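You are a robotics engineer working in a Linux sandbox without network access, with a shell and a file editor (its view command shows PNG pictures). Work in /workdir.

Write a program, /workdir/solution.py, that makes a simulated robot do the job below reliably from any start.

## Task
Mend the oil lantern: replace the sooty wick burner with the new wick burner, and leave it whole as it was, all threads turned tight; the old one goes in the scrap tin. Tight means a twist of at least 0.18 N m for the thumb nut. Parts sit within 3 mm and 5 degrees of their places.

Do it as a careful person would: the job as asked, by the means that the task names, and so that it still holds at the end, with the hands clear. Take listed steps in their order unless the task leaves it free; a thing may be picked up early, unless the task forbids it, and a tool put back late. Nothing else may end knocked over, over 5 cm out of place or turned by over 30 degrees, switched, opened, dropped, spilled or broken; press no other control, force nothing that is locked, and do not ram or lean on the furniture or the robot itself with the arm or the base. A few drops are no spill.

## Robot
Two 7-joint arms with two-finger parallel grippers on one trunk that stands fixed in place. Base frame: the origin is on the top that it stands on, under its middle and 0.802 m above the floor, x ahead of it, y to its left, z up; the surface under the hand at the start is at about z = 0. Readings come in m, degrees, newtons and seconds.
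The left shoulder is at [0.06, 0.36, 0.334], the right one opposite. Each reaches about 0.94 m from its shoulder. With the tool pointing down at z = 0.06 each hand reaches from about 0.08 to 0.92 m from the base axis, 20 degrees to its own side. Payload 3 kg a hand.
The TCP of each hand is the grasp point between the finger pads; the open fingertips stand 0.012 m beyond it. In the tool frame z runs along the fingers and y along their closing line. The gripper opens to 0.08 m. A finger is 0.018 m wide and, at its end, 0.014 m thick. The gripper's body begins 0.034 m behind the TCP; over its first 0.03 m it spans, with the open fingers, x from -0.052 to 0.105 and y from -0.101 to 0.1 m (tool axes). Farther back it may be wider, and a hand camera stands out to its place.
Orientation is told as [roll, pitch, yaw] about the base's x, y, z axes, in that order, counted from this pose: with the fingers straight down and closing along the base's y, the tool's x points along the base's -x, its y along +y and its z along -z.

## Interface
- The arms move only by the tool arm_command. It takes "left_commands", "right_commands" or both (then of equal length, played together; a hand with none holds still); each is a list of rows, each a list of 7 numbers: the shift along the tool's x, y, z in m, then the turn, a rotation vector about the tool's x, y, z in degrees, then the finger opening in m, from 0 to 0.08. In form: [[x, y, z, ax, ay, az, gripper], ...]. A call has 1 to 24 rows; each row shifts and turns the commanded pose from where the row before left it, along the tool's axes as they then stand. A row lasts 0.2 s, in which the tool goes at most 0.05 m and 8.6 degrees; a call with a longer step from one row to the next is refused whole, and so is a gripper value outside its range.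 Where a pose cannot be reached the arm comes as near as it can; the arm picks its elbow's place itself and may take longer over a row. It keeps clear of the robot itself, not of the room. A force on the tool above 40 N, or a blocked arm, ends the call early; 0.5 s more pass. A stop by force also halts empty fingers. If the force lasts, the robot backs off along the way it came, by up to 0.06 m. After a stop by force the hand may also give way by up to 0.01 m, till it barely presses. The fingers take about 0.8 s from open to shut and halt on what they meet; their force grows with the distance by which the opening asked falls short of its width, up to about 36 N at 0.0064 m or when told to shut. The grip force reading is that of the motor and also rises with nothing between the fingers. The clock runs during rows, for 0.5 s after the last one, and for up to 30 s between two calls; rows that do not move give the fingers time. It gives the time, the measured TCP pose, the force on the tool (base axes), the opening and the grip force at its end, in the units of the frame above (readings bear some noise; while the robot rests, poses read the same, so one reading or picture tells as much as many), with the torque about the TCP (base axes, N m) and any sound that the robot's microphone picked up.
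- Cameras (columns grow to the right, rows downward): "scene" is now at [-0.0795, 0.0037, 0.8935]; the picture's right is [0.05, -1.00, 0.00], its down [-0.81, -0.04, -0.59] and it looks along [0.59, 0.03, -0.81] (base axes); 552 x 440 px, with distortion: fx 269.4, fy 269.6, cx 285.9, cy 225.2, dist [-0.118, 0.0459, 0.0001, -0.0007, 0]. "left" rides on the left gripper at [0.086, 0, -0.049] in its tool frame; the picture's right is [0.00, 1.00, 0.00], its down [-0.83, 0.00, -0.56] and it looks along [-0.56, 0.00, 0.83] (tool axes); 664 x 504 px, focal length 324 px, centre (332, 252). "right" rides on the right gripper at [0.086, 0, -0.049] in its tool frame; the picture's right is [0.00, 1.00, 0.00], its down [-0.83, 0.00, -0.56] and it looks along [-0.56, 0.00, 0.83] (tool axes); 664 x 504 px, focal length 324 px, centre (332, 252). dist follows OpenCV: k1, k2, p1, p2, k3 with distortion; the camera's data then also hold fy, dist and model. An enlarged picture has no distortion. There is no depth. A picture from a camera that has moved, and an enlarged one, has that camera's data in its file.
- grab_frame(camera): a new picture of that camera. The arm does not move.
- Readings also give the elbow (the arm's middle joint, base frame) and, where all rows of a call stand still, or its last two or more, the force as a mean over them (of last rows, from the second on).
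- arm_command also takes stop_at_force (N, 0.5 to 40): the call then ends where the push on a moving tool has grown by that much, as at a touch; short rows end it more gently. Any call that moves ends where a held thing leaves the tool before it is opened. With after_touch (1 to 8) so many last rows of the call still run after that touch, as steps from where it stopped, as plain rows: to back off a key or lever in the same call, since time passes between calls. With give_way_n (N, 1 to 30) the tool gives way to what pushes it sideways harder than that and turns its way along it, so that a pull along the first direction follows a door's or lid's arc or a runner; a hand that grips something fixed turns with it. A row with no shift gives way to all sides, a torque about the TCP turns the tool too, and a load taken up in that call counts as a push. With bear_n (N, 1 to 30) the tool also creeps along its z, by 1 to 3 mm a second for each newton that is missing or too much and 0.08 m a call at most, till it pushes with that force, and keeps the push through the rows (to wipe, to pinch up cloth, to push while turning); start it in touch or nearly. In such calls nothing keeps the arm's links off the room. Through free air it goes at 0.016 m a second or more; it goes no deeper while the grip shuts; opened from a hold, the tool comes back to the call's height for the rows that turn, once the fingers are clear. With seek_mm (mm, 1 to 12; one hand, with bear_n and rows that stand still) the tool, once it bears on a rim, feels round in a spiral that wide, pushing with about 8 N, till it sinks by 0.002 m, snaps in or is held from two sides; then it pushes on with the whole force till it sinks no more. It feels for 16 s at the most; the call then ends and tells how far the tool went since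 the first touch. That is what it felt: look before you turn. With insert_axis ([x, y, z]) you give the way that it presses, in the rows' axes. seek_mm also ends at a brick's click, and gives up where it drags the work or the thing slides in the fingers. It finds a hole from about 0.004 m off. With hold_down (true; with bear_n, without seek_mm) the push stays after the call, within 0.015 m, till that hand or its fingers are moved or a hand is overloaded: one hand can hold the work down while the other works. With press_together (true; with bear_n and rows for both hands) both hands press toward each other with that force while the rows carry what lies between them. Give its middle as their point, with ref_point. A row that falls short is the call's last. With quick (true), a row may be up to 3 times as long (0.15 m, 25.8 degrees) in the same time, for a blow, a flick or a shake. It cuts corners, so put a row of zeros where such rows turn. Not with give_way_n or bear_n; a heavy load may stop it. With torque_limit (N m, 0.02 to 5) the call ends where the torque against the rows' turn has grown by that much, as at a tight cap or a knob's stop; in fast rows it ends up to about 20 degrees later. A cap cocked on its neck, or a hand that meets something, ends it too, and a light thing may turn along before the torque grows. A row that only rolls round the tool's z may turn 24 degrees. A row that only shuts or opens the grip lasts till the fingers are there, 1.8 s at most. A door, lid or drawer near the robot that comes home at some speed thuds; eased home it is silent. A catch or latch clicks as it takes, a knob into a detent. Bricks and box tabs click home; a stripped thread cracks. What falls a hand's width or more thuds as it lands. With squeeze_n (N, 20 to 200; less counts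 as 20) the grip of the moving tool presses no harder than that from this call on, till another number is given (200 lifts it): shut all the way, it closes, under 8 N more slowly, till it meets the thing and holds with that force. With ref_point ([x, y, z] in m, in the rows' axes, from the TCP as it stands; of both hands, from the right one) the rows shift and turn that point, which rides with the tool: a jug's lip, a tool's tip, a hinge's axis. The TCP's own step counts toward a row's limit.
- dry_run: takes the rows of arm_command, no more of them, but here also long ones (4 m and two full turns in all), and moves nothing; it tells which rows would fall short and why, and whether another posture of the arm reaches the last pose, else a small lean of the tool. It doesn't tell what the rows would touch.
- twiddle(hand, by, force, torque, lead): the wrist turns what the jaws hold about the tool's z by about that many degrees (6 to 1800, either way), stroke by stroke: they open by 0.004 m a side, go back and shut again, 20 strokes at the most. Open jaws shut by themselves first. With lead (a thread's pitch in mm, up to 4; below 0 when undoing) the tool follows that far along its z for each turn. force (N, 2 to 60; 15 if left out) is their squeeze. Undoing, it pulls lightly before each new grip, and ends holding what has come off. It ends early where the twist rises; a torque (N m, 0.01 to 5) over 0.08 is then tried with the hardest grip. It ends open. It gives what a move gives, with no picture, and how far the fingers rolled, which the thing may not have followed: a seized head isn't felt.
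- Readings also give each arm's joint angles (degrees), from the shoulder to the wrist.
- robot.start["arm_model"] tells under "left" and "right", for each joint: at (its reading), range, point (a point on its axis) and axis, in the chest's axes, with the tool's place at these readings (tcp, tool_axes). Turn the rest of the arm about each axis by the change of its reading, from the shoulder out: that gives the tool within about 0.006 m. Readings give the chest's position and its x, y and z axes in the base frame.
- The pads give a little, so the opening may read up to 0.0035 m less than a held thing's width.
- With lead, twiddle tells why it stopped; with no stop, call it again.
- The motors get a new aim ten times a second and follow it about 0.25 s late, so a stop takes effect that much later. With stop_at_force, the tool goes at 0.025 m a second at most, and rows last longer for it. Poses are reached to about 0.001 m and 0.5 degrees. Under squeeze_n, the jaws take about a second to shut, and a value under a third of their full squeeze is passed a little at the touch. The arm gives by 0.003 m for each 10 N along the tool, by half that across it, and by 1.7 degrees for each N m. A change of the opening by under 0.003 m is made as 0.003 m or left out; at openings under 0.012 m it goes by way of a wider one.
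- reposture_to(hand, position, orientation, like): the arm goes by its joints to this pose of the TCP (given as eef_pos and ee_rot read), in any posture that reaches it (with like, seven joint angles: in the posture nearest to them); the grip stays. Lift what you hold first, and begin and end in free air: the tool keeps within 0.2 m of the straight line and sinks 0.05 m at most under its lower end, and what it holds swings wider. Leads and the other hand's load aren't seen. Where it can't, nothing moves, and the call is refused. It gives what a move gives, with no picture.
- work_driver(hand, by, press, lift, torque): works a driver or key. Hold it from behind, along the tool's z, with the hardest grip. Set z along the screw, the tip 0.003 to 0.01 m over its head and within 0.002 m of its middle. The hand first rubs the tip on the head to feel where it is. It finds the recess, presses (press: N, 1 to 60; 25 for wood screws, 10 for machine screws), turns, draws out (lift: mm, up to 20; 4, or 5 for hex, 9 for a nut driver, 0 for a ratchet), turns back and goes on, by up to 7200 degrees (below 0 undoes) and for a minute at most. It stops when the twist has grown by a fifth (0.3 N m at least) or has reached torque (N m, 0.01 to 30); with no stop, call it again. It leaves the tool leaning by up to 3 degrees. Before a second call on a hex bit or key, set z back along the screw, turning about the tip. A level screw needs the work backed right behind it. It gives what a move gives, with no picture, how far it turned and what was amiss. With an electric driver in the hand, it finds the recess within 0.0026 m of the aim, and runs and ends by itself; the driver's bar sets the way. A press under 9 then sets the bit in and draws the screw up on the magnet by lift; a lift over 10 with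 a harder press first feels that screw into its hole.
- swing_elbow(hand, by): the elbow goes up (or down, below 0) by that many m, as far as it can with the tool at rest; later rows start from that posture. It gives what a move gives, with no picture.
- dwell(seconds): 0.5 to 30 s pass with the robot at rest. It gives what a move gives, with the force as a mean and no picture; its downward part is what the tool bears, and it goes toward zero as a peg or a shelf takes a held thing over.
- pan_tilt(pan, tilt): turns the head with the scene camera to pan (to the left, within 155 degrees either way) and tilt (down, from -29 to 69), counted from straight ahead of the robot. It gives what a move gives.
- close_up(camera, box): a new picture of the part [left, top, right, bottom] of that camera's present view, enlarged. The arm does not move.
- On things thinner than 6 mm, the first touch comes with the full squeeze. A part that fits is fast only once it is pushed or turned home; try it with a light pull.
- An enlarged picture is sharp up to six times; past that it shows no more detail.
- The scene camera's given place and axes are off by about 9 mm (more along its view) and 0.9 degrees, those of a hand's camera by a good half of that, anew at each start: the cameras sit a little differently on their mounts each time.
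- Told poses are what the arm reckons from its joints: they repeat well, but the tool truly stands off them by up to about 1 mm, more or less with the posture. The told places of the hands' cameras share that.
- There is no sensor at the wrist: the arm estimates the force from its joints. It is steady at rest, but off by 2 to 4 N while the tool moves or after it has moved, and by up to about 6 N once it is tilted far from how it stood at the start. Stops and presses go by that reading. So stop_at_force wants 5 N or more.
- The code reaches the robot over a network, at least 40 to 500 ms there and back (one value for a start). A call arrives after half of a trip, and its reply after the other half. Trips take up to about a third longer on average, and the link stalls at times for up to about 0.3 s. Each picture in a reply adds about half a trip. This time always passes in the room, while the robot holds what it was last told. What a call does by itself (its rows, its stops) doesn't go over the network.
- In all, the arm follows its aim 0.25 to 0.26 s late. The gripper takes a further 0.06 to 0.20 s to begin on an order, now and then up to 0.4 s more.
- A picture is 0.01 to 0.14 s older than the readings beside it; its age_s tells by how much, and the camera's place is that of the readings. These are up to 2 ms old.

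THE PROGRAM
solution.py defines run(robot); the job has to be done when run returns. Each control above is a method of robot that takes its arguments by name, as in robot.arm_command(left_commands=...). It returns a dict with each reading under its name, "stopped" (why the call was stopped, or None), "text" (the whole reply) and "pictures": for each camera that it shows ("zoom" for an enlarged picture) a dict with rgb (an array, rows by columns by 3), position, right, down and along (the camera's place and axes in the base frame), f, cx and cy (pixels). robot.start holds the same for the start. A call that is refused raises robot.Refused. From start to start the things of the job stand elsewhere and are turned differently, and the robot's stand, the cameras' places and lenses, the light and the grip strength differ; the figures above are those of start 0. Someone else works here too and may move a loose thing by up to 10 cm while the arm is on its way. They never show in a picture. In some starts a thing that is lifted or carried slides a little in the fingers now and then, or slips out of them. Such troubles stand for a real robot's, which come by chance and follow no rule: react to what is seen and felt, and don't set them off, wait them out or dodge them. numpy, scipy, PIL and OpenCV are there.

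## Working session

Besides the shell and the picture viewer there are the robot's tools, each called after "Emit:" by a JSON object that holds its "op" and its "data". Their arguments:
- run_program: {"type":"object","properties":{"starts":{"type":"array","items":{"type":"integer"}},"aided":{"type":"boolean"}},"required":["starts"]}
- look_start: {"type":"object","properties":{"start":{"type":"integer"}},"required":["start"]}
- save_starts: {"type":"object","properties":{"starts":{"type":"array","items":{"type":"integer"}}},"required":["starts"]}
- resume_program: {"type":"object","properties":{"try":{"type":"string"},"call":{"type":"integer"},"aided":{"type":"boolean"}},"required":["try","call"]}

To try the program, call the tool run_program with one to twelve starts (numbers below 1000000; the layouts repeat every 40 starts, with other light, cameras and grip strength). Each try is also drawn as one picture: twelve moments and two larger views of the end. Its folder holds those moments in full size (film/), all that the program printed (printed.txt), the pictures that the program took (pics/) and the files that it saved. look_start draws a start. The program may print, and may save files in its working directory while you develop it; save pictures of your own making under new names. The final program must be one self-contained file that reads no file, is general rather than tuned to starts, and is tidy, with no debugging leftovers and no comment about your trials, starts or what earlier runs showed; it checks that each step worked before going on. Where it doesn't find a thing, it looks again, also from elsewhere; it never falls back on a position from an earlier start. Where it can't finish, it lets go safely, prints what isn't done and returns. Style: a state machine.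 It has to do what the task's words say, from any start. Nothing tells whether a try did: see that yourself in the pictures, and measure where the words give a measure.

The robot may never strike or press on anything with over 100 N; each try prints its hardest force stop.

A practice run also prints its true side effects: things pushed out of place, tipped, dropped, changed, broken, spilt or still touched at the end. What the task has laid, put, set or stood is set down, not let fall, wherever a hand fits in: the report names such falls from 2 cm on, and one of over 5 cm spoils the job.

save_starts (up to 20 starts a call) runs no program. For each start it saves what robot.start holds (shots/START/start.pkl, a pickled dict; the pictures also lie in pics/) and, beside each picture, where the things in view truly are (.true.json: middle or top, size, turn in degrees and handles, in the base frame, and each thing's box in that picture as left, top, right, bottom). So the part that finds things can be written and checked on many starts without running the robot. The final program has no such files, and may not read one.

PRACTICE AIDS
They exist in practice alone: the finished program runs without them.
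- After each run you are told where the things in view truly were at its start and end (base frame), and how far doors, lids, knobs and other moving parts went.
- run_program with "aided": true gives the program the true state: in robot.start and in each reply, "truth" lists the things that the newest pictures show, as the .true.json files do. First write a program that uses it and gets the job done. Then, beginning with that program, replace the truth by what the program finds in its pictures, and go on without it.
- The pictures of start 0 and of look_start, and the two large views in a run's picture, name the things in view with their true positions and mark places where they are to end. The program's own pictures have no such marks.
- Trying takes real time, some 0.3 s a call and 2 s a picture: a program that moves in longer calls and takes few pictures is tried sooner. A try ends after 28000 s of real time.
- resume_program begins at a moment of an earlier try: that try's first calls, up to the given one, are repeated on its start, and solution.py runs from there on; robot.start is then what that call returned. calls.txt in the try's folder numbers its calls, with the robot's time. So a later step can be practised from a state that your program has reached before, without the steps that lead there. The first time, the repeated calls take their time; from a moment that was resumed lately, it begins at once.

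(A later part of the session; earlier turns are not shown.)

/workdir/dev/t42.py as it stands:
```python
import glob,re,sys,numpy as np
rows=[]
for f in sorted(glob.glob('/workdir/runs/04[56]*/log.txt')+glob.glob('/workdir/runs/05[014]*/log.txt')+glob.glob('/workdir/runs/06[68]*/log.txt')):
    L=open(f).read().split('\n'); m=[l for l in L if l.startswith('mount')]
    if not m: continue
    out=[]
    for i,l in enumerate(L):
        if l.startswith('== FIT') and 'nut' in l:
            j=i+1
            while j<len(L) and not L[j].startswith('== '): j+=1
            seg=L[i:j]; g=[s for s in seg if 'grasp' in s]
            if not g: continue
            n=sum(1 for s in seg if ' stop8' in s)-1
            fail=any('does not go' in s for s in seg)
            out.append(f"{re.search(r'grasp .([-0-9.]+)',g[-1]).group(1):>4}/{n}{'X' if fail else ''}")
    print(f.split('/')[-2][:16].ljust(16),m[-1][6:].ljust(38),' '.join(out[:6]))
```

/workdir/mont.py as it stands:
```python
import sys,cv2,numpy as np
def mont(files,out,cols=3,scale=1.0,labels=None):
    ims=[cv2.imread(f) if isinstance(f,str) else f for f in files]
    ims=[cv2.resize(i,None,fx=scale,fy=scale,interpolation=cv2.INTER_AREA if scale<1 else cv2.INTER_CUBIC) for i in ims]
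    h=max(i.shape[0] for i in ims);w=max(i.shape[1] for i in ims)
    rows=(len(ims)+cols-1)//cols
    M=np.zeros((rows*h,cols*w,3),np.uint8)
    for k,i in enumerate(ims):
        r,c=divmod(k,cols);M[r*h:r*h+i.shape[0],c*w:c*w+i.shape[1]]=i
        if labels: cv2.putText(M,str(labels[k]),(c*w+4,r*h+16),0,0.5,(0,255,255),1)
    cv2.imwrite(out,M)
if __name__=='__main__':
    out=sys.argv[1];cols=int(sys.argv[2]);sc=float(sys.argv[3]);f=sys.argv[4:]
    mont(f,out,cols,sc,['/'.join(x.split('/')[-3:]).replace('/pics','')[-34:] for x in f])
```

```bash
cd /workdir && head -150 runs/068_start24015/log.txt | cut -c1-220
```

```text
== SURVEY first thumb nut t=0 call 0
#1 3s l 13r (420.0,470.0,420.0) y0.0 p0.0 r0.0 e[-0.3 -0.4  0. ] [0. 0. 0.] F[ 3.3 -1.   0.7] Tz-0.05 w80.0/80 J-3,-34,-11,138,-6,76,-11  
#2 5s r 7r (470.0,-330.0,420.0) y0.0 p0.0 r0.0 e[-0.3 -0.4 -0.6] [0. 0. 0.] F[ 0.4 -1.  -0.3] Tz-0.21 w80.0/80 J0,-27,3,133,1,74,3  
#3 T L(561,-101,10 y100) new(766,-219,10 y-172) ch(561,-101,50 y100) hd(561,-101,151 y100) n(570,-152,155 y100) n(552,-50,155 y100) old(561,-101,50 y100)
#4 7s r 2r (469.9,-330.0,420.0) y0.0 p0.0 r0.0 e[-0.  -0.5  0.3] [0. 0. 0.] F[-0.2 -1.4 -0.2] Tz-0.17 w80.0/80 J0,-27,3,133,1,74,3  
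#5 T L(561,-101,10 y100) new(766,-219,10 y-172) ch(561,-101,50 y100) hd(561,-101,151 y100) n(570,-152,155 y100) n(552,-50,155 y100) old(561,-101,50 y100)
#6 9s r 9r (470.0,-150.0,420.0) y0.0 p0.0 r0.0 e[-0.4  0.7  0. ] [0. 0. 0.] F[ 0.  -0.3  0.2] Tz-0.14 w80.0/80 J8,-19,17,125,6,73,22  
#7 T L(561,-101,10 y100) new(766,-219,10 y-172) ch(561,-101,50 y100) hd(561,-101,151 y100) n(570,-152,155 y100) n(552,-50,155 y100) old(561,-101,50 y100)
#8 12s r 9r (470.0,30.0,420.0) y0.0 p0.0 r0.0 e[-0.2 -0.2 -0.2] [0. 0. 0.] F[ 0.7 -0.9 -0.6] Tz-0.12 w80.0/80 J14,1,30,105,-0,75,44  
#9 T L(561,-101,10 y100) new(766,-219,10 y-172) ch(561,-101,50 y100) hd(561,-101,151 y100) n(570,-152,155 y100) n(552,-50,155 y100) old(561,-101,50 y100)
    [0] survey.locate [5, 7, 9] (622.7,-169.1,10.0) y0.0 p0.0 r0.0 q0.53 0.4s
    [1] survey.search [7] (548.6,-106.5,10.0) y99.8 p0.0 r0.0 q0.78 4.2s
== CALIBRATE first thumb nut t=12 call 9
#10 19s r 9r (569.1,-50.1,290.0) y-20.0 p0.0 r0.0 e[-0.1  0.1  0.1] [ 0.   0.  -0.1] F[-0.7  0.4  0.8] Tz-0.21 w80.0/80 J10,11,23,111,-5,58,55  
#11 T L(561,-101,10 y100) new(766,-219,10 y-172) ch(561,-101,50 y100) hd(561,-101,151 y100) n(570,-152,155 y100) n(552,-50,155 y100) old(561,-101,50 y100) tin(651,167,10 y90)
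    [2] calibrate.search [11] (548.5,-102.0,10.0) y99.7 p0.0 r0.0 q0.72 0.5s
#12 24s r 13r (587.1,-148.0,290.0) y40.0 p-0.0 r0.0 e[ 0.3 -0.3  0. ] [-0.   0.1  0.1] F[-1.1 -0.3  0.6] Tz-0.14 w80.0/80 J-0,6,23,117,-3,57,-16  
#13 T L(561,-101,10 y100) new(766,-219,10 y-172) ch(561,-101,50 y100) hd(561,-101,151 y100) n(570,-152,155 y100) n(552,-50,155 y100) old(561,-101,50 y100) tin(651,167,10 y90)
#14 27s r 14r (492.2,-122.6,270.0) y110.0 p-0.0 r-0.0 e[ 0.4  0.  -0.4] [-0.2 -0.2  0.1] F[ 0.7 -0.2  0.4] Tz-0.14 w80.0/80 J3,-5,25,134,3,51,-83  
#15 T L(561,-101,10 y100) new(766,-219,10 y-172) ch(561,-101,50 y100) hd(561,-101,151 y100) n(570,-152,155 y100) n(552,-50,155 y100) old(561,-101,50 y100) tin(651,167,10 y90)
#16 31s r 15r (539.8,-52.8,270.0) y190.0 p0.0 r-0.0 e[-0.1  0.5  0.2] [-0. -0.  0.] F[0.2 0.3 0.1] Tz-0.14 w80.0/80 J6,8,28,119,-5,54,-154  
#17 T L(561,-101,10 y100) new(766,-219,10 y-172) ch(561,-101,50 y100) hd(561,-101,151 y100) n(570,-152,155 y100) n(552,-50,155 y100) old(561,-101,50 y100) tin(651,167,10 y90)
#18 34s r 9r (548.5,-102.0,230.0) y160.0 p0.0 r-0.0 e[0.1 0.1 0.1] [ 0.2  0.1 -0.2] F[ 0.5 -0.2 -0.5] Tz0.03 w80.0/80 J5,9,23,125,-4,48,-129  
#19 T L(561,-101,10 y100) new(766,-219,10 y-172) ch(561,-101,50 y100) hd(561,-101,151 y100) n(570,-152,155 y100) n(552,-50,155 y100) old(561,-101,50 y100) tin(651,167,10 y90)
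#20 38s r 15r (548.5,-102.0,230.0) y85.0 p-0.0 r-0.0 e[ 0.2 -0.3 -0.3] [-0.1  0.  -0.2] F[-0.3  1.3  1.1] Tz-0.04 w80.0/80 J10,8,18,125,-4,47,-55  
#21 T L(561,-101,10 y100) new(766,-219,10 y-172) ch(561,-101,50 y100) hd(561,-101,151 y100) n(570,-152,155 y100) n(552,-50,155 y100) old(561,-101,50 y100) tin(651,167,10 y90)
#22 42s r 14r (548.5,-102.0,230.0) y10.0 p0.0 r-0.0 e[ 0.3  0.  -0.2] [-0.1 -0.2 -0.2] F[ 0.1 -0.2 -0.3] Tz-0.17 w80.0/80 J16,8,12,124,-3,47,20  
#23 T L(561,-101,10 y100) new(766,-219,10 y-172) ch(561,-101,50 y100) hd(561,-101,151 y100) n(570,-152,155 y100) n(552,-50,155 y100) old(561,-101,50 y100) tin(651,167,10 y90)
    [3] calibrate.fit [11, 13, 15, 17, 19, 21, 23] (562.0,-101.1,10.0) y100.2 p0.0 r0.0 q0.94 1.7s
mount (4.6,7.7,8.8) y-0.3 p0.1 r-0.6
== TAKE_STOCK first thumb nut t=42 call 23
    [4] take_stock.fit [5, 7, 9] (638.9,-164.2,10.0) y0.3 p0.0 r0.0 q0.64 0.0s
    [5] take_stock.search [5, 7, 9, 11, 13, 15, 17, 19, 21, 23] (653.3,170.4,10.0) y89.7 p0.0 r0.0 q0.55 7.3s
    [6] take_stock.search [5, 7, 9, 11, 13, 15, 17, 19, 21, 23] (767.4,-219.8,10.0) y0.0 p0.0 r0.0 q0.65 1.0s
spots [array([ 0.7537, -0.1237,  0.01  ]), array([ 0.7244, -0.2839,  0.01  ]), array([ 0.6051, -0.4444,  0.01  ]), array([ 0.5645, -0.2946,  0.01  ]), None, None] clutter 917
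== NEXT_TASK first thumb nut t=42 call 23
#24 54s r 2r (548.6,-102.0,229.9) y9.9 p-0.1 r-0.1 e[ 0.2 -0.1 -0.1] [ 0.1 -0.1 -0.1] F[ 0.  -0.2 -0.3] Tz-0.18 w36.1/36 J16,8,12,124,-3,47,20  
== UNSCREW first thumb nut t=54 call 24
#25 57s r 11r (571.2,-152.3,227.2) y55.2 p0.0 r0.0 e[0.3 0.1 0.8] [ 0.2 -0.   0.2] F[ 0.  -0.4 -0.3] Tz-0.19 w36.1/36 J9,8,13,125,-2,47,-32  
#26 T L(561,-101,10 y100) new(766,-219,10 y-172) ch(561,-101,50 y100) hd(561,-101,151 y100) n(570,-152,155 y100) n(552,-50,155 y100) old(561,-101,50 y100) tin(651,167,10 y90)
    [7] see_lantern.fit [26] (562.0,-100.9,10.0) y100.1 p0.0 r0.0 q0.93 0.0s
#27 T L(561,-101,10 y100) new(766,-219,10 y-172) ch(561,-101,50 y100) hd(561,-101,151 y100) n(570,-152,155 y100) n(552,-50,155 y100) old(561,-101,50 y100) tin(651,167,10 y90)
    [8] see_lantern.fit [27] (561.8,-100.8,10.0) y100.1 p0.0 r0.0 q0.92 0.1s
    [9] see_seated.fit [27] (570.7,-152.3,156.0) y100.1 p0.0 r0.0 q0.88 0.0s
#28 61s r 15r (570.6,-152.3,173.1) y55.1 p0.0 r0.0 e[-0.   0.4  0.1] [0.3 0.1 0.2] F[-0.5  0.4  0.4] Tz0.05 w36.1/36 J10,14,13,126,-4,40,-30 stop8 
#29 T L(561,-101,10 y100) new(766,-219,10 y-172) ch(561,-101,50 y100) hd(561,-101,151 y100) n(570,-152,155 y100) n(552,-50,155 y100) old(561,-101,50 y100) tin(651,167,10 y90)
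    [10] see_lantern.fit [29] (561.6,-101.2,10.0) y99.7 p0.0 r0.0 q0.78 0.1s
    [11] see_seated.fit [29] (570.8,-151.9,155.5) y99.7 p0.0 r0.0 q0.77 0.0s
#30 62s r 2r (570.9,-151.9,172.4) y54.7 p0.0 r0.0 e[-0.2 -0.2 -0.4] [-0.3 -0.   0.2] F[0.8 0.  0.4] Tz-0.12 w36.1/36 J10,14,13,126,-4,40,-29  
#31 64s r 2r (570.8,-152.0,172.2) y54.6 p0.0 r0.1 e[-0.3  0.1 -0.2] [-0.1  0.1  0.1] F[-0.7  0.5  0.7] Tz-0.08 w24.3/0 J10,14,13,126,-4,40,-29 sque200 
#32 67s r 11r (570.8,-152.0,172.2) y54.6 p0.0 r0.1 e[-0.1  0.   0.8] [-0.3  0.1 -0.3] F[-0.9 -0.8 -0.5] Tz-0.16 w36.3/36 J10,14,13,127,-5,40,-28  
#33 68s r 2r (570.8,-152.0,172.2) y54.6 p0.0 r0.1 e[ 0.3 -0.5  0.5] [-0.2  0.1 -0.4] F[ 1.5 -1.   0.7] Tz-0.18 w24.1/0 J10,14,13,127,-5,40,-29 sque200 
#34 71s r 11r (570.8,-152.0,172.2) y54.6 p0.0 r0.1 e[ 0.4 -0.1  0.4] [-0.1 -0.1 -0. ] F[ 0.2 -0.7 -0.3] Tz-0.09 w36.0/36 J9,14,13,127,-5,40,-29  
#35 T L(561,-102,10 y101) new(766,-219,10 y-172) ch(561,-102,50 y101) hd(561,-102,151 y101) n(571,-153,156 y-77) n(551,-51,155 y101) old(561,-102,50 y101) tin(651,167,10 y90)
    [12] see_lantern.fit [35] (561.7,-101.2,10.0) y101.2 p0.0 r0.0 q0.75 0.1s
    [13] see_seated.fit [35] (571.4,-152.6,155.9) y101.2 p0.0 r0.0 q0.76 0.0s
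#36 72s r 2r (571.5,-152.6,172.8) y56.2 p-0.0 r0.0 e[-0.4  0.  -0.1] [-0.1  0.3 -0.2] F[ 0.4 -1.1 -0.2] Tz-0.23 w36.0/36 J9,14,13,126,-5,40,-30  
#37 74s r 2r (571.3,-152.6,172.8) y56.1 p0.1 r-0.1 e[-0.2  0.1 -0.1] [-0.   0.2 -0.1] F[ 0.2 -1.1 -0.2] Tz-0.21 w24.4/0 J9,14,13,126,-5,40,-30 sque200 
#38 77s r 12r (571.3,-152.6,172.8) y56.1 p0.1 r-0.1 e[-0.3  0.2  0.3] [ 0.1 -0.1 -0. ] F[ 0.5 -0.2 -0.5] Tz0.04 w36.4/36 J9,14,13,127,-5,40,-31  
#39 78s r 2r (571.3,-152.6,172.8) y56.1 p0.1 r-0.1 e[0.1 0.  0.3] [ 0.2 -0.1 -0.1] F[ 0.6 -0.4 -0.1] Tz0.12 w24.1/0 J9,14,13,127,-5,40,-31 sque200 
#40 82s r 12r (571.3,-152.6,172.8) y56.1 p0.1 r-0.1 e[0.2 0.  0. ] [-0.2 -0.1  0.1] F[-0.7  0.4 -0.4] Tz-0.27 w36.1/36 J9,14,13,126,-5,40,-30  
#41 T L(561,-102,10 y101) new(766,-219,10 y-172) ch(561,-102,50 y101) hd(561,-102,151 y101) n(571,-153,156 y104) n(551,-51,155 y101) old(561,-102,50 y101) tin(651,167,10 y90)
    [14] see_lantern.fit [41] (561.6,-100.9,10.0) y101.5 p0.0 r0.0 q0.70 0.1s
    [15] see_seated.fit [41] (571.6,-152.2,156.3) y101.5 p0.0 r0.0 q0.77 0.0s
#42 83s r 2r (571.6,-152.2,173.4) y56.5 p-0.0 r0.0 e[ 0.1 -0.7  0.4] [ 0.1  0.  -0. ] F[-0.4 -0.1 -0.5] Tz-0.21 w36.1/36 J9,14,13,126,-5,40,-31  
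#43 85s r 2r (571.7,-152.6,173.6) y56.6 p-0.0 r0.0 e[-0.2 -0.1  0.1] [ 0.   0.1 -0. ] F[-0.8  0.9  0. ] Tz-0.16 w24.4/0 J9,14,13,126,-5,40,-31 sque200 
#44 88s r 11r (571.7,-152.6,173.6) y56.6 p-0.0 r0.0 e[0.  0.1 0. ] [-0.3 -0.2  0.1] F[-0.3 -0.6 -0.3] Tz-0.26 w36.4/36 J9,14,13,126,-5,40,-31  
#45 89s r 2r (571.7,-152.6,173.6) y56.6 p-0.0 r0.0 e[ 0.5 -0.6 -0.2] [-0.2 -0.2  0.1] F[ 2.2 -0.9 -0.3] Tz-0.3 w23.7/0 J9,14,13,126,-5,40,-31 sque200 
#46 92s r 11r (571.7,-152.6,173.6) y56.6 p-0.0 r0.0 e[0.3 0.2 0.1] [-0.3  0.1 -0.1] F[-0.4 -1.1  0.1] Tz-0.06 w35.7/36 J9,14,13,126,-5,40,-31  
#47 T L(562,-103,10 y102) new(766,-219,10 y-172) ch(562,-103,50 y102) hd(562,-103,151 y102) n(573,-154,157 y-69) n(551,-52,155 y102) old(562,-103,50 y102) tin(651,167,10 y90)
    [16] see_lantern.fit [47] (562.4,-101.6,10.0) y102.4 p0.0 r0.0 q0.77 0.1s
    [17] see_seated.fit [47] (573.0,-152.8,156.9) y102.4 p0.0 r0.0 q0.76 0.0s
#48 94s r 2r (573.0,-152.9,173.9) y57.5 p-0.0 r0.0 e[-0.   0.5 -0.5] [ 0.   0.1 -0.1] F[-0.3 -0.7 -0.4] Tz-0.14 w35.7/36 J9,14,14,126,-5,40,-32  
#49 95s r 2r (573.0,-152.6,173.6) y57.5 p0.0 r-0.0 e[-0.   0.1 -0.2] [ 0.   0.1 -0.1] F[ 0.3 -1.5 -0.3] Tz-0.2 w24.6/0 J9,14,14,126,-5,40,-32 sque200 
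#50 98s r 12r (573.0,-152.6,173.6) y57.5 p0.0 r-0.0 e[-0.1  0.1  0.3] [-0.1 -0.1 -0.1] F[-0.6  0.1  0.4] Tz-0.07 w35.6/36 J8,14,14,126,-5,40,-32  
#51 100s r 2r (573.0,-152.6,173.6) y57.5 p0.0 r-0.0 e[ 0.5 -1.1 -0. ] [-0.1 -0.   0. ] F[ 0.8 -2.6  0.8] Tz-0.14 w23.7/0 J8,14,14,126,-5,40,-32 sque200 
#52 103s r 12r (573.0,-152.6,173.6) y57.5 p0.0 r-0.0 e[ 0.3 -0.3 -0.2] [-0.4 -0.1 -0.1] F[-0.1  0.4  0.8] Tz0.11 w35.7/36 J8,14,14,126,-5,40,-32  
#53 T L(563,-103,10 y103) new(766,-219,10 y-172) ch(562,-103,50 y103) hd(563,-103,151 y103) n(574,-154,157 y112) n(551,-53,155 y103) old(562,-103,50 y103) tin(651,167,10 y90)
    [18] see_lantern.fit [53] (563.2,-101.8,10.0) y103.3 p0.0 r0.0 q0.73 0.1s
    [19] see_seated.fit [53] (574.6,-153.0,157.4) y103.3 p0.0 r0.0 q0.77 0.0s
#54 104s r 2r (574.6,-152.9,174.4) y58.3 p0.0 r0.0 e[-0.3 -0.1  0.1] [ 0.  -0.1 -0.1] F[-1.1  1.   0.2] Tz0.01 w35.7/36 J8,14,14,126,-5,40,-33  
#55 105s r 2r (574.5,-153.0,174.5) y58.3 p-0.0 r-0.0 e[ 0.  -0.1  0. ] [ 0.  -0.1 -0.1] F[-0.1  0.5  0.2] Tz-0.04 w24.6/0 J8,14,14,126,-5,40,-33 sque200 
#56 108s r 11r (574.5,-153.0,174.5) y58.3 p-0.0 r-0.0 e[ 0.1 -0.2 -0.3] [-0.2 -0.3  0. ] F[-0.7  0.   0.2] Tz-0.1 w35.6/36 J8,14,14,126,-5,40,-33  
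#57 110s r 2r (574.5,-153.0,174.5) y58.3 p-0.0 r-0.0 e[ 0.7 -1.3 -0.4] [-0.2 -0.3  0.1] F[ 0.9 -2.9 -0.1] Tz-0.08 w23.7/0 J8,14,14,126,-5,40,-33 sque200 
#58 113s r 11r (574.5,-153.0,174.5) y58.3 p-0.0 r-0.0 e[0.  0.2 0. ] [-0.2 -0.3  0.1] F[-0.3  0.1 -0.7] Tz-0.17 w35.7/36 J8,14,14,126,-5,40,-33  
#59 T L(563,-104,10 y103) new(766,-219,10 y-172) ch(563,-104,50 y103) hd(563,-104,151 y103) n(575,-155,158 y-67) n(551,-53,155 y103) old(563,-104,50 y103) tin(651,167,10 y90)
    [20] see_lantern.fit [59] (563.7,-102.5,10.0) y103.6 p0.0 r0.0 q0.79 0.1s
    [21] see_seated.fit [59] (575.6,-153.3,157.8) y103.6 p0.0 r0.0 q0.79 0.0s
#60 114s r 2r (575.6,-153.3,174.8) y58.6 p0.0 r0.0 e[-0.1  0.3 -0.3] [ 0.1 -0.3  0.1] F[-0.1 -0.5  0.2] Tz-0.17 w35.7/36 J8,14,14,126,-5,40,-33  
#61 116s r 2r (575.6,-153.2,174.6) y58.6 p-0.1 r0.1 e[ 0.2 -0.1 -0.1] [ 0.1 -0.2  0. ] F[ 0.  -0.8  0.1] Tz-0.15 w24.6/0 J8,14,14,126,-5,40,-33 sque200 
#62 119s r 12r (575.6,-153.2,174.6) y58.6 p-0.1 r0.1 e[ 0.4 -0.8  0.3] [-0.2  0.2 -0.2] F[-0.5  1.  -0.8] Tz-0.17 w35.6/36 J8,14,14,126,-6,41,-33  
#63 120s r 2r (575.6,-153.2,174.6) y58.6 p-0.1 r0.1 e[ 1.  -2.   0.5] [-0.1  0.2 -0.2] F[ 3.1 -4.   0.6] Tz-0.13 w23.7/0 J8,14,14,126,-6,41,-33 sque200 
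#64 124s r 12r (575.6,-153.2,174.6) y58.6 p-0.1 r0.1 e[0.1 0.2 0.6] [-0.1  0.   0. ] F[-0.4 -1.   0.2] Tz-0.09 w35.7/36 J8,14,14,126,-5,41,-33  
#65 T L(564,-105,10 y105) new(766,-219,10 y-172) ch(564,-105,50 y105) hd(564,-105,151 y105) n(577,-155,158 y112) n(551,-55,155 y105) old(564,-105,50 y104) tin(651,167,10 y90)
    [22] see_lantern.fit [65] (564.7,-103.5,10.0) y105.1 p0.0 r0.0 q0.76 0.0s
    [23] see_seated.fit [65] (577.8,-154.1,158.3) y105.1 p0.0 r0.0 q0.78 0.0s
#66 125s r 5r (577.8,-154.1,175.2) y60.1 p-0.0 r-0.0 e[-0.1  0.4  0.4] [-0.1  0.   0.1] F[ 0.2 -0.8  0.5] Tz-0.22 w35.7/36 J8,14,14,125,-5,41,-35  
#67 127s r 2r (577.8,-153.9,175.4) y60.1 p-0.0 r0.0 e[ 0.5 -0.6 -0. ] [-0.1  0.   0.1] F[ 0.4 -2.7 -0.2] Tz-0.09 w24.6/0 J8,15,14,125,-5,41,-35 sque200 
#68 130s r 11r (577.8,-153.9,175.4) y60.1 p-0.0 r0.0 e[ 0.4 -0.4 -0.2] [-0.2  0.1  0.2] F[ 0.6 -0.2  0.5] Tz-0.17 w35.6/36 J8,15,14,125,-5,41,-35  
#69 131s r 2r (577.8,-153.9,175.4) y60.1 p-0.0 r0.0 e[ 1.1 -1.7 -0.1] [-0.1  0.1  0.1] F[ 1.9 -2.4  0.5] Tz-0.02 w23.7/0 J8,15,14,125,-5,41,-35 sque200 
#70 134s r 11r (577.8,-153.9,175.4) y60.1 p-0.0 r0.0 e[-0.1 -0.2  0.5] [-0.2 -0.1 -0. ] F[ 0.8 -0.1  0.9] Tz-0.07 w35.7/36 J8,14,14,125,-5,41,-34  
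#71 T L(565,-107,10 y106) new(766,-219,10 y-172) ch(565,-106,50 y106) hd(565,-107,151 y106) n(579,-157,159 y-65) n(551,-57,155 y106) old(565,-106,50 y106) tin(651,167,10 y90)
    [24] see_lantern.fit [71] (565.6,-105.1,10.0) y106.7 p0.0 r0.0 q0.76 0.0s
    [25] see_seated.fit [71] (580.0,-155.3,158.8) y106.7 p0.0 r0.0 q0.76 0.0s
#72 136s r 5r (580.0,-155.2,175.8) y61.7 p-0.0 r-0.0 e[ 0.2 -0.2 -0. ] [-0.2 -0.1  0. ] F[ 0.4  1.  -0.4] Tz-0.18 w35.7/36 J7,15,14,125,-5,41,-36  
#73 137s r 2r (580.1,-155.3,175.8) y61.6 p-0.1 r-0.0 e[-0.1 -0.1 -0. ] [-0.1 -0.   0. ] F[-0.4  0.9 -0.7] Tz-0.13 w24.6/0 J7,15,14,125,-5,41,-36 sque200 
#74 140s r 11r (580.1,-155.3,175.8) y61.6 p-0.1 r-0.0 e[ 0.1 -0.3  0.1] [-0.2  0.1  0.1] F[ 0.2 -0.8  0.4] Tz-0.09 w35.6/36 J7,15,14,125,-5,41,-36  
#75 142s r 2r (580.1,-155.3,175.8) y61.6 p-0.1 r-0.0 e[ 1.  -1.3  0.1] [-0.2  0.1  0.1] F[ 1.8 -2.4 -0.3] Tz-0.19 w23.7/0 J7,15,14,125,-5,41,-36 sque200 
#76 145s r 11r (580.1,-155.3,175.8) y61.6 p-0.1 r-0.0 e[ 0.4  0.  -0.2] [-0.2  0.1  0. ] F[-0.4 -0.2  0. ] Tz-0.23 w35.7/36 J7,15,14,125,-6,41,-36  
#77 T L(566,-108,10 y107) new(766,-219,10 y-172) ch(566,-107,50 y107) hd(566,-108,151 y107) n(581,-158,159 y116) n(550,-58,155 y107) old(565,-107,50 y107) tin(651,167,10 y90)
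    [26] see_lantern.fit [77] (566.3,-106.5,10.0) y107.9 p0.0 r0.0 q0.74 0.0s
    [27] see_seated.fit [77] (581.6,-156.6,159.5) y107.9 p0.0 r0.0 q0.76 0.0s
#78 146s r 2r (581.7,-156.6,176.5) y62.8 p-0.0 r-0.0 e[ 0.8 -0.3  0.6] [0.2 0.  0. ] F[-0.1  0.2  0. ] Tz-0.19 w35.7/36 J7,15,14,125,-6,41,-38  
#79 147s r 2r (582.1,-156.8,176.8) y62.9 p-0.0 r-0.0 e[0.1 0.1 0.2] [0.1 0.  0. ] F[-0.2 -0.6 -0.1] Tz-0.11 w24.4/0 J7,15,14,125,-6,41,-38 sque200 
#80 150s r 11r (582.1,-156.8,176.8) y62.9 p-0.0 r-0.0 e[-0.3 -0.5 -0.5] [-0.1  0.  -0.1] F[ 1.  -0.4 -1. ] Tz-0.18 w35.5/36 J7,15,14,125,-6,41,-38  
#81 152s r 2r (582.1,-156.8,176.8) y62.9 p-0.0 r-0.0 e[ 0.1 -1.  -0.4] [-0.1  0.  -0.1] F[ 2.4 -1.1 -0.5] Tz-0.22 w23.7/0 J7,15,14,125,-6,41,-38 sque200 
#82 155s r 11r (582.1,-156.8,176.8) y62.9 p-0.0 r-0.0 e[-0.5 -0.2 -0.5] [-0.2  0.2  0. ] F[-0.3 -0.6  0.1] Tz-0.16 w35.7/36 J7,15,14,125,-6,41,-38  
#83 T L(566,-109,10 y108) new(766,-219,10 y-172) ch(566,-108,50 y108) hd(566,-109,151 y108) n(582,-158,160 y-64) n(550,-59,155 y108) old(566,-108,50 y108) tin(651,167,10 y90)
    [28] see_lantern.fit [83] (566.6,-107.2,10.0) y108.3 p0.0 r0.0 q0.78 0.0s
    [29] see_seated.fit [83] (582.7,-156.9,159.8) y108.3 p0.0 r0.0 q0.78 0.0s
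#84 156s r 2r (582.7,-156.9,176.8) y63.3 p-0.0 r-0.0 e[ 0.  -0.1 -0.7] [0.2 0.2 0.1] F[-0.1  0.2 -0.2] Tz-0.11 w35.7/36 J7,15,14,124,-6,41,-38  
#85 157s r 2r (582.7,-157.0,176.5) y63.4 p0.1 r0.0 e[ 0.2 -0.   0.6] [ 0.1  0.  -0. ] F[ 0.4 -0.7  1.6] Tz-0.09 w24.4/0 J7,15,14,124,-6,41,-38 sque200 
#86 160s r 11r (582.7,-157.0,176.5) y63.4 p0.1 r0.0 e[0.  0.3 0.1] [-0.3  0.  -0.1] F[ 0.5  0.  -0.8] Tz-0.22 w35.5/36 J7,15,14,124,-6,41,-38  
#87 162s r 2r (582.7,-157.0,176.5) y63.4 p0.1 r0.0 e[ 0.  -0.7  0.1] [-0.2  0.  -0.1] F[ 2.5 -1.5 -0.6] Tz-0.15 w23.7/0 J7,15,14,125,-6,41,-38 sque200 
#88 165s r 11r (582.7,-157.0,176.5) y63.4 p0.1 r0.0 e[0.  0.1 0. ] [-0.2  0.1 -0.1] F[ 0.6  0.6 -0.2] Tz-0.14 w35.7/36 J7,15,14,124,-6,41,-38  
#89 T L(567,-109,10 y109) new(766,-219,10 y-172) ch(567,-108,50 y109) hd(567,-109,151 y109) n(583,-158,160 y117) n(550,-60,155 y109) old(566,-109,50 y109) tin(651,167,10 y90)
    [30] see_lantern.fit [89] (567.2,-107.3,10.0) y109.2 p0.0 r0.0 q0.72 0.0s
    [31] see_seated.fit [89] (583.8,-156.9,160.4) y109.2 p0.0 r0.0 q0.82 0.0s
#90 166s r 2r (583.8,-156.9,177.5) y64.2 p-0.0 r0.0 e[ 0.1 -0.2 -0.2] [-0.3  0.2 -0.1] F[ 1.1  0.  -0.2] Tz-0.06 w35.7/36 J7,15,15,124,-6,42,-38  
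#91 168s r 2r (583.9,-157.0,177.4) y64.0 p0.1 r-0.0 e[ 0.1 -0.  -0.1] [-0.1  0.1 -0.1] F[ 1.3 -0.1  0. ] Tz-0.05 w24.6/0 J7,15,15,124,-6,42,-38 sque200 
#92 171s r 12r (583.9,-157.0,177.4) y64.0 p0.1 r-0.0 e[ 0.  -0.   0.2] [-0.  -0.2  0. ] F[ 0.5  0.3 -0.5] Tz-0.08 w35.6/36 J7,15,15,124,-6,41,-39  
#93 172s r 2r (583.9,-157.0,177.4) y64.0 p0.1 r-0.0 e[ 0.6 -1.3  0.1] [-0.  -0.2  0. ] F[ 2.  -3.1 -0.4] Tz-0.15 w23.7/0 J6,15,15,124,-6,41,-39 sque200 
#94 175s r 12r (583.9,-157.0,177.4) y64.0 p0.1 r-0.0 e[ 0.  -0.1  0.4] [-0.2 -0.1 -0.1] F[-0.7 -0.1  0. ] Tz-0.08 w35.7/36 J7,15,15,124,-6,41,-39  
#95 T L(567,-110,10 y109) new(766,-219,10 y-172) ch(567,-109,50 y109) hd(567,-110,151 y109) n(584,-159,161 y-63) n(550,-61,155 y109) old(567,-109,50 y109) tin(651,167,10 y90)
    [32] see_lantern.fit [95] (567.8,-107.7,10.0) y109.6 p0.0 r0.0 q0.69 0.1s
    [33] see_seated.fit [95] (584.8,-157.2,161.0) y109.6 p0.0 r0.0 q0.79 0.0s
#96 177s r 2r (584.9,-157.2,178.0) y64.6 p0.0 r0.0 e[0.1 0.  0.4] [-0.1 -0.  -0.1] F[ 0.  -0.9  0.4] Tz-0.06 w35.7/36 J6,15,15,124,-6,41,-39  
#97 178s r 2r (584.9,-157.2,178.2) y64.6 p0.0 r-0.0 e[0.1 0.  0.2] [-0.1 -0.  -0.1] F[ 0.5 -0.9  0.2] Tz-0.04 w24.4/0 J6,15,15,124,-6,41,-39 sque200 
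#98 181s r 11r (584.9,-157.2,178.2) y64.6 p0.0 r-0.0 e[-0.   0.   0.1] [ 0.   0.1 -0.1] F[ 0.9 -1.  -1.1] Tz-0.08 w35.5/36 J7,15,15,124,-6,42,-39  
#99 182s r 2r (584.9,-157.2,178.2) y64.6 p0.0 r-0.0 e[ 0.3 -0.9 -0.1] [ 0.1  0.1 -0.1] F[ 2.7 -2.6 -0.2] Tz-0.14 w23.7/0 J6,15,15,124,-6,42,-40 sque200 
#100 186s r 11r (584.9,-157.2,178.2) y64.6 p0.0 r-0.0 e[-0.1 -0.2  0.5] [-0.2 -0.2 -0.2] F[-0.5  0.4 -0.4] Tz-0.21 w35.7/36 J6,15,15,124,-6,41,-39  
#101 T L(568,-110,10 y110) new(766,-219,10 y-172) ch(568,-110,50 y110) hd(568,-110,151 y110) n(586,-159,161 y119) n(550,-61,155 y110) old(568,-110,50 y110) tin(651,167,10 y90)
    [34] see_lantern.fit [101] (568.5,-108.6,10.0) y110.1 p0.0 r0.0 q0.74 0.0s
    [35] see_seated.fit [101] (586.1,-157.6,161.3) y110.1 p0.0 r0.0 q0.80 0.0s
#102 187s r 2r (586.2,-157.6,178.3) y65.1 p0.0 r0.0 e[-0.2  0.4  0.3] [ 0.  -0.2 -0.2] F[-0.1  0.2 -1. ] Tz-0.24 w35.7/36 J6,15,15,124,-6,41,-40  
#103 188s r 2r (586.1,-157.4,178.4) y65.1 p-0.1 r-0.1 e[-0.1  0.2  0.2] [ 0.  -0.1 -0.1] F[ 0.3  0.  -0.9] Tz-0.21 w24.6/0 J6,15,15,124,-6,41,-40 sque200 
#104 192s r 11r (586.1,-157.4,178.4) y65.1 p-0.1 r-0.1 e[-0.6  0.   0.7] [-0.1 -0.2  0.1] F[ 0.4  0.1 -0.8] Tz-0.03 w35.6/36 J6,15,15,124,-6,41,-40  
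#105 193s r 2r (586.1,-157.4,178.4) y65.1 p-0.1 r-0.1 e[-0.3 -0.3 -0. ] [ 0.  -0.2 -0. ] F[ 1.1 -1.  -0.2] Tz-0.02 w23.7/0 J6,15,15,124,-6,41,-40 sque200 
#106 196s r 11r (586.1,-157.4,178.4) y65.1 p-0.1 r-0.1 e[ 0.  -0.6 -0.1] [-0.1 -0.1  0.2] F[ 0.1  0.5 -0.6] Tz-0.08 w35.7/36 J6,15,15,124,-5,41,-40  
#107 T L(569,-111,10 y110) new(766,-219,10 y-172) ch(568,-110,50 y110) hd(569,-111,151 y110) n(587,-159,161 y-60) n(550,-62,155 y110) old(568,-110,50 y110) tin(651,167,10 y90)
```

```bash
cd /workdir && cat dev/ov.py; grep -n "== FIT\|grasp\|see_held\|!!!!" runs/068_start24015/log.txt | cut -c1-170 | head -70
```

```text
# overlay recorded fits: python3 ov.py run cols scale rec[,rec..]   (rec or rec:viewindex, or pN for a bare picture)
import sys,json,glob,pickle,cv2,numpy as np
from core import *
sys.path.insert(0,'/workdir')
from mont import mont
np.set_printoptions(precision=4,suppress=True,linewidth=200)
LENS0=np.array([[0,0.8271,0.562,-0.086],[1,0,0,0],[0,0.562,-0.8271,0.049],[0,0,0,1]])
def rundir(r): return sorted(glob.glob(f'/workdir/runs/{r}*'))[0]
def picture(run,n):
    ns=[int(l.split()[0]) for l in open(run+'/calls.txt') if 'grab_frame' in l or 'close_up' in l]
    F=[x for x in sorted(glob.glob(f'{run}/pics/*.png'),key=lambda x:int(x.split('/')[-1].split('_')[0])) if not x.split('/')[-1].startswith('000')]
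    assert len(ns)==len(F),(len(ns),len(F))
    f=F[ns.index(n)]
    p=json.load(open(f[:-3]+'json'));p['rgb']=cv2.imread(f)[:,:,::-1];return p
def mkview(run,d):
    v=View(picture(run,d['n']),d['hand'] if 'hand' in d else d['told']@inv(LENS0),inv(d['told'])@d['camera'],d['grey']);v.screens=[Hull(c) for c in d['screens']];return v
def recs(run): return pickle.load(open(run+'/recs.pkl','rb'))
def draw(v,shape,pose,scale=2,label=''):
    im=cv2.resize((np.clip(v.rgb*185,0,255)).astype(np.uint8)[:,:,::-1],None,fx=scale,fy=scale,interpolation=cv2.INTER_CUBIC)
    for cue,X,N in v.outline(shape,pose):
        f=v.pixels(carry(pose,X));o,s=v.edges(cue,f,N,2)
        for p,oo,ss in zip(f,o,s):
            cv2.circle(im,tuple(np.round(((p+.5)*scale-.5)*8).astype(int)),12,(0,0,255) if not ss else (255,0,255) if abs(oo)>1.2 else (255,255,0),-1,cv2.LINE_AA,3)
    cv2.putText(im,label,(8,36),0,1.1,(0,255,255),2)
    return im
if __name__=='__main__':
    ims=[]
    for spec in sys.argv[3:]:
        r,items=spec.split('/');run=rundir(r);R=recs(run)
        for it in items.split(','):
            if it[0]=='p':
                im=cv2.resize(picture(run,int(it[1:]))['rgb'][:,:,::-1].copy(),None,fx=2,fy=2);cv2.putText(im,f'{r} {it}',(8,36),0,1.1,(0,255,255),2);ims.append(im);continue
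            i,k=(it.split(':')+['0'])[:2];rec=R[int(i)];d=rec['views'][int(k)]
            ims.append(draw(mkview(run,d),[Part(*p) for p in rec['shape']],rec['pose'],label=f"{r} [{i}] {rec['who']} #{d['n']} q{rec['q']:.2f}"))
    mont(ims,'/workdir/v/m1.png',int(sys.argv[1]),float(sys.argv[2]))
403:== FIT new burner t=571 call 289
406:    [90] see_held.locate [291] (587.2,-52.4,192.0) y66.7 p0.2 r0.4 q0.54 0.0s
407:    [91] see_held.locate [291] (587.1,-52.6,192.0) y66.7 p0.8 r0.4 q0.54 0.2s
408:      grasp (2.0,0.2,-24.1) y0.0 p0.3 r0.2
435:== FIT chimney t=620 call 310
438:    [96] see_held.locate [312] (593.1,-39.3,191.1) y66.5 p-0.1 r0.3 q0.57 0.0s
439:    [97] see_held.locate [312] (593.3,-39.4,191.2) y66.5 p-0.2 r-0.0 q0.64 0.1s
440:      grasp (0.9,-0.0,-90.6) y-0.0 p-0.1 r0.1
469:== FIT hood t=677 call 334
473:    [101] see_held.locate [337] (607.6,-81.0,190.9) y101.9 p0.2 r-0.2 q0.90 0.0s
474:    [102] see_held.locate [337] (607.5,-80.9,190.9) y101.8 p0.4 r-0.0 q0.91 0.3s
475:      grasp (2.1,-0.1,-27.9) y89.9 p-0.0 r-0.1
500:== FIT first thumb nut t=718 call 354
503:    [107] see_held.locate [356] (558.2,-124.6,214.7) y147.3 p-0.2 r0.1 q0.77 0.0s
504:    [108] see_held.locate [356] (557.8,-124.3,214.5) y147.3 p-0.9 r0.0 q0.83 0.1s
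505:      grasp (1.0,0.1,-16.6) y-0.0 p-0.1 r0.0
770:== FIT second thumb nut t=1026 call 566
774:    [158] see_held.locate [569] (539.9,-30.4,211.8) y152.2 p0.1 r-0.1 q0.86 0.0s
775:    [159] see_held.locate [569] (539.8,-30.4,211.8) y152.2 p0.0 r-0.1 q0.87 0.2s
776:      grasp (1.8,0.0,-19.3) y0.0 p0.0 r-0.1
835:!!!! FIT: the second thumb nut does not go into its place
838:== FIT second thumb nut t=1133 call 627
841:    [161] see_held.locate [629] (541.0,-30.9,215.1) y152.8 p0.3 r-0.3 q0.84 0.0s
842:    [162] see_held.locate [629] (540.3,-30.4,214.6) y152.8 p-0.7 r-0.3 q0.85 0.2s
843:      grasp (1.5,0.2,-19.0) y0.0 p0.0 r-0.1
902:!!!! FIT: the second thumb nut does not go into its place
909:!!!! STAND_UP: the second thumb nut slipped out of the fingers
935:== FIT second thumb nut t=1292 call 707
939:    [168] see_held.locate [710] (540.8,-31.5,215.6) y152.6 p0.0 r-0.1 q0.75 0.0s
940:    [169] see_held.locate [710] (540.2,-31.1,215.3) y152.6 p-0.8 r-0.1 q0.76 0.1s
941:      grasp (1.3,0.1,-16.3) y0.0 p0.0 r0.0
1000:!!!! FIT: the second thumb nut does not go into its place
1003:== FIT second thumb nut t=1400 call 768
1006:    [171] see_held.locate [770] (542.3,-30.9,216.0) y152.7 p-0.1 r0.0 q0.73 0.0s
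1007:    [172] see_held.locate [770] (541.7,-30.5,215.7) y152.7 p-0.8 r-0.0 q0.79 0.2s
1008:      grasp (0.7,0.3,-15.8) y0.0 p0.0 r0.0
1067:!!!! FIT: the second thumb nut does not go into its place
1101:== FIT second thumb nut t=1565 call 851
1105:    [178] see_held.locate [854] (540.5,-30.0,214.8) y152.5 p0.0 r0.1 q0.77 0.0s
1106:    [179] see_held.locate [854] (541.1,-30.4,215.2) y152.5 p0.7 r0.1 q0.81 0.1s
1107:      grasp (1.9,0.1,-17.9) y0.0 p0.0 r0.2
1166:!!!! FIT: the second thumb nut does not go into its place
1169:== FIT second thumb nut t=1677 call 912
1172:    [181] see_held.locate [914] (542.3,-30.8,216.7) y152.0 p0.0 r0.1 q0.76 0.0s
1173:    [182] see_held.locate [914] (541.2,-30.2,216.0) y152.0 p-1.3 r0.1 q0.84 0.2s
1174:      grasp (0.7,0.3,-17.0) y0.0 p0.0 r0.2
1233:!!!! FIT: the second thumb nut does not go into its place
1269:== FIT second thumb nut t=1845 call 997
1273:    [188] see_held.locate [1000] (542.5,-30.4,216.3) y151.7 p0.0 r-0.2 q0.77 0.0s
1274:    [189] see_held.locate [1000] (541.9,-30.0,215.9) y151.7 p-0.7 r-0.2 q0.78 0.1s
1275:      grasp (1.8,0.1,-17.1) y0.0 p0.0 r0.1
1334:!!!! FIT: the second thumb nut does not go into its place
1337:== FIT second thumb nut t=1954 call 1058
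1340:    [191] see_held.locate [1060] (542.2,-30.8,215.1) y152.2 p0.1 r0.1 q0.78 0.0s
1341:    [192] see_held.locate [1060] (542.0,-30.7,215.0) y152.2 p-0.3 r0.1 q0.79 0.1s
1342:      grasp (1.4,0.2,-17.0) y0.0 p0.0 r0.1
1401:!!!! FIT: the second thumb nut does not go into its place
1435:== FIT second thumb nut t=2120 call 1141
1439:    [198] see_held.locate [1144] (542.0,-29.9,212.6) y151.9 p0.1 r-0.1 q0.83 0.0s
1440:    [199] see_held.locate [1144] (541.3,-29.5,212.3) y151.9 p-0.8 r-0.1 q0.83 0.2s
1441:      grasp (1.9,0.1,-19.7) y0.0 p0.1 r-0.0
1500:!!!! FIT: the second thumb nut does not go into its place
1503:== FIT second thumb nut t=2230 call 1202
1506:    [201] see_held.locate [1204] (542.3,-30.2,215.5) y152.1 p0.1 r0.2 q0.83 0.0s
1507:    [202] see_held.locate [1204] (541.9,-30.0,215.3) y152.1 p-0.6 r0.2 q0.87 0.1s
1508:      grasp (1.7,0.2,-19.6) y0.0 p0.1 r-0.0
1567:!!!! FIT: the second thumb nut does not go into its place
1574:!!!! STAND_UP: the second thumb nut slipped out of the fingers
1600:== FIT second thumb nut t=2390 call 1282
1604:    [208] see_held.locate [1285] (541.6,-30.9,215.1) y151.9 p0.2 r-0.2 q0.78 0.0s
```

```bash
cd /workdir && python3 dev/t42.py | tail -80
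```

```text
045_start59      (1.6,-1.1,-6.5) y0.4 p-0.1 r-0.2        0.1/1  0.3/1
045_start60      (4.7,0.2,-12.6) y-0.1 p-0.3 r0.1       -0.0/1 -0.1/1
045_start61      (2.4,-1.7,2.3) y0.1 p-0.1 r-0.9         0.0/1  0.2/1
045_start62      (-2.9,-1.4,12.9) y-0.0 p0.1 r0.2       -0.7/1 -0.7/1
045_start63      (4.3,-3.6,1.8) y-0.1 p0.0 r-0.1         0.5/1  0.4/1
045_start64      (5.0,0.6,-8.0) y0.3 p-0.2 r-0.0        -0.1/1  0.6/1
045_start65      (3.4,1.7,-1.7) y0.3 p-0.9 r-0.8         0.4/1 -0.3/1
045_start66      (-3.9,-4.3,5.7) y0.2 p0.0 r-1.0        -0.3/1  0.1/1
045_start67      (-3.2,-1.0,11.4) y0.2 p0.4 r-0.1       -0.0/1  0.5/1
045_start68      (-4.2,-6.8,-0.3) y0.2 p-0.1 r-1.1       0.1/1 -0.1/1
045_start69      (-0.6,-0.1,5.5) y-0.1 p-0.1 r0.1       -0.1/1  0.2/2
045_start70      (4.0,-0.6,6.0) y-0.3 p0.3 r-0.8         0.2/1 -0.2/1
046_start71      (1.8,-1.7,3.0) y0.3 p-0.3 r0.0         -0.3/1 -0.4/1
046_start72      (2.6,-6.9,2.1) y-0.2 p-0.1 r-0.2       -1.1/1 -0.5/1
046_start73      (-0.6,1.6,2.3) y-0.1 p0.0 r-0.2         0.3/1  0.2/1
046_start74      (1.1,4.0,5.8) y0.3 p-0.0 r-0.6         -0.3/1 -0.5/1
046_start75      (2.6,1.0,-3.9) y0.7 p0.3 r-0.4         -1.3/1 -1.3/1
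046_start76      (-2.1,1.8,-0.2) y0.3 p0.3 r-0.5         0.3/1 -0.5/1
046_start77      (-0.8,5.9,-8.6) y-0.1 p-0.0 r-0.2      -0.3/1  0.2/1
046_start78      (1.6,0.9,-8.8) y-0.4 p0.1 r-0.1        -0.5/1  0.3/1
046_start79      (-5.0,-7.1,-1.6) y-0.4 p-0.2 r0.3      -0.3/1  0.3/1
046_start80      (0.1,-2.7,0.9) y-0.3 p-0.1 r0.2        -0.6/2 -0.6/1
046_start81      (-1.0,5.7,-5.6) y0.1 p0.5 r0.0         -0.1/1  0.6/1
046_start82      (1.0,0.8,9.7) y0.4 p0.3 r-0.4          -0.7/1 -0.1/1
050_start83      (3.2,2.1,1.7) y0.5 p0.2 r0.2           -0.1/1 -0.4/1
050_start84      (3.4,-0.2,0.6) y-0.2 p0.1 r-0.2        -0.2/1 -0.2/1
050_start85      (3.5,-2.0,12.7) y0.1 p-0.1 r-0.0       -0.3/1  0.1/1
050_start86      (0.3,-3.5,-9.5) y0.2 p-0.3 r0.5         0.6/1 -0.3/1
050_start87      (-1.2,-5.7,-3.8) y-0.1 p0.4 r-0.2       0.2/1 -0.1/5X -0.1/1
050_start88      (1.7,-0.8,-6.0) y0.2 p0.1 r0.2          0.1/1  0.0/1
050_start89      (-0.6,-0.3,-3.2) y0.1 p-0.6 r0.3       -0.3/1  0.0/1
050_start90      (-8.2,3.7,-5.9) y-0.2 p0.3 r-0.4        0.5/1 -0.1/2
050_start91      (0.9,-3.5,-5.2) y0.2 p0.1 r0.1         -0.3/1 -0.3/1
050_start92      (0.4,-2.0,-0.8) y-0.5 p-0.7 r-0.7       0.2/1  1.1/1
050_start93      (1.5,-3.2,-3.5) y-0.4 p0.2 r-0.2       -0.6/1  0.6/1
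050_start94      (-1.8,-2.1,4.2) y0.2 p-0.6 r0.0         0.6/1 -0.4/1
051_start100     (2.8,1.2,-3.6) y0.3 p0.3 r-0.1          0.8/1  0.1/1
051_start101     (3.7,6.0,0.0) y-0.3 p-0.5 r0.1          0.5/1 -0.2/1
051_start102     (-0.7,-1.3,5.9) y-0.3 p0.0 r0.3         0.3/1 -0.7/1
051_start103     (-1.2,-4.8,-0.7) y0.5 p0.2 r-0.3       -0.1/1 -0.1/1
051_start104     (1.9,-3.2,12.7) y-0.2 p0.0 r0.1        -0.1/1  0.4/1
051_start105     (2.4,-1.6,-12.9) y0.3 p-0.0 r-0.1       0.8/1  0.3/1
051_start106     (0.5,-1.6,1.7) y0.2 p-0.1 r0.3          0.3/1 -0.6/1
051_start95      (-0.2,0.8,14.3) y-0.1 p-0.1 r-0.2      -0.2/1 -0.5/1
051_start96      (-1.5,-0.2,3.6) y-0.1 p0.3 r0.0        -0.3/1 -0.1/1
051_start97      (2.3,0.6,3.8) y0.2 p-0.4 r-0.3          0.5/1 -0.2/1
051_start98      (1.8,-0.6,-4.2) y-0.3 p0.1 r0.4        -0.3/2  1.1/1
051_start99      (-2.5,-2.6,4.0) y-0.6 p-0.2 r-0.1      
054_start107     (-0.9,-1.3,12.3) y-0.3 p-0.2 r0.2      -0.0/1 -0.2/1
054_start108     (3.1,-3.4,6.1) y-0.1 p-0.3 r-0.3        0.2/1  0.9/1
054_start109     (-6.6,-0.3,5.6) y-0.1 p0.3 r0.0        -0.3/2 -0.1/1
054_start110     (-4.0,0.3,5.9) y0.2 p0.4 r0.0           0.6/1  0.6/1
054_start111     (-1.9,-4.4,7.5) y0.1 p0.1 r-0.4         0.9/1  0.1/1
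054_start112     (5.2,0.9,1.0) y-0.2 p-0.1 r0.1          0.4/1 -0.2/1
054_start113     (-2.9,-0.7,-5.4) y0.5 p-0.0 r-0.1      -0.4/1 -1.0/1
054_start114     (0.0,-3.0,-11.4) y-0.1 p0.3 r-0.6       0.7/1 -0.6/1
054_start115     (-0.1,-0.2,2.3) y-0.1 p0.2 r0.2        -0.7/1  0.2/1
054_start116     (0.7,2.3,-3.0) y0.1 p-0.4 r0.3         -0.5/1 -0.2/1
054_start117     (2.8,-1.1,7.2) y0.0 p-0.2 r-0.2         0.1/1  0.1/1
054_start118     (1.1,1.3,2.1) y-0.6 p0.5 r0.3          -0.2/1 -0.5/1
066_start119     (1.9,-4.9,5.5) y0.2 p-0.1 r0.1          0.8/1  0.6/1
066_start120     (3.0,-2.9,-2.0) y-0.6 p0.5 r0.1        -0.5/1 -0.5/1
066_start121     (1.7,3.6,3.4) y0.1 p-0.0 r-0.2          0.0/1  0.2/1
066_start122     (0.3,-0.6,-5.6) y-0.4 p0.6 r-0.1        0.5/1  0.4/1
066_start123     (0.2,-0.9,-3.6) y0.4 p0.0 r-0.4         0.5/1 -0.3/1
066_start124     (-1.2,-3.5,-2.6) y-0.1 p-0.0 r0.0      -0.3/1 -0.2/1
066_start125     (-1.2,6.3,2.6) y0.5 p0.2 r-0.5         -0.7/2  0.8/4
066_start126     (-0.7,0.9,-2.5) y-0.0 p0.0 r-0.1        0.7/1  0.5/4
068_start21012   (5.2,-2.0,1.2) y-0.1 p-0.0 r-0.5        0.3/1 -0.2/1
068_start24015   (4.6,7.7,8.8) y-0.3 p0.1 r-0.6          1.0/9  1.8/14X  1.5/14X  1.3/14X  0.7/14X  1.9/14X
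```

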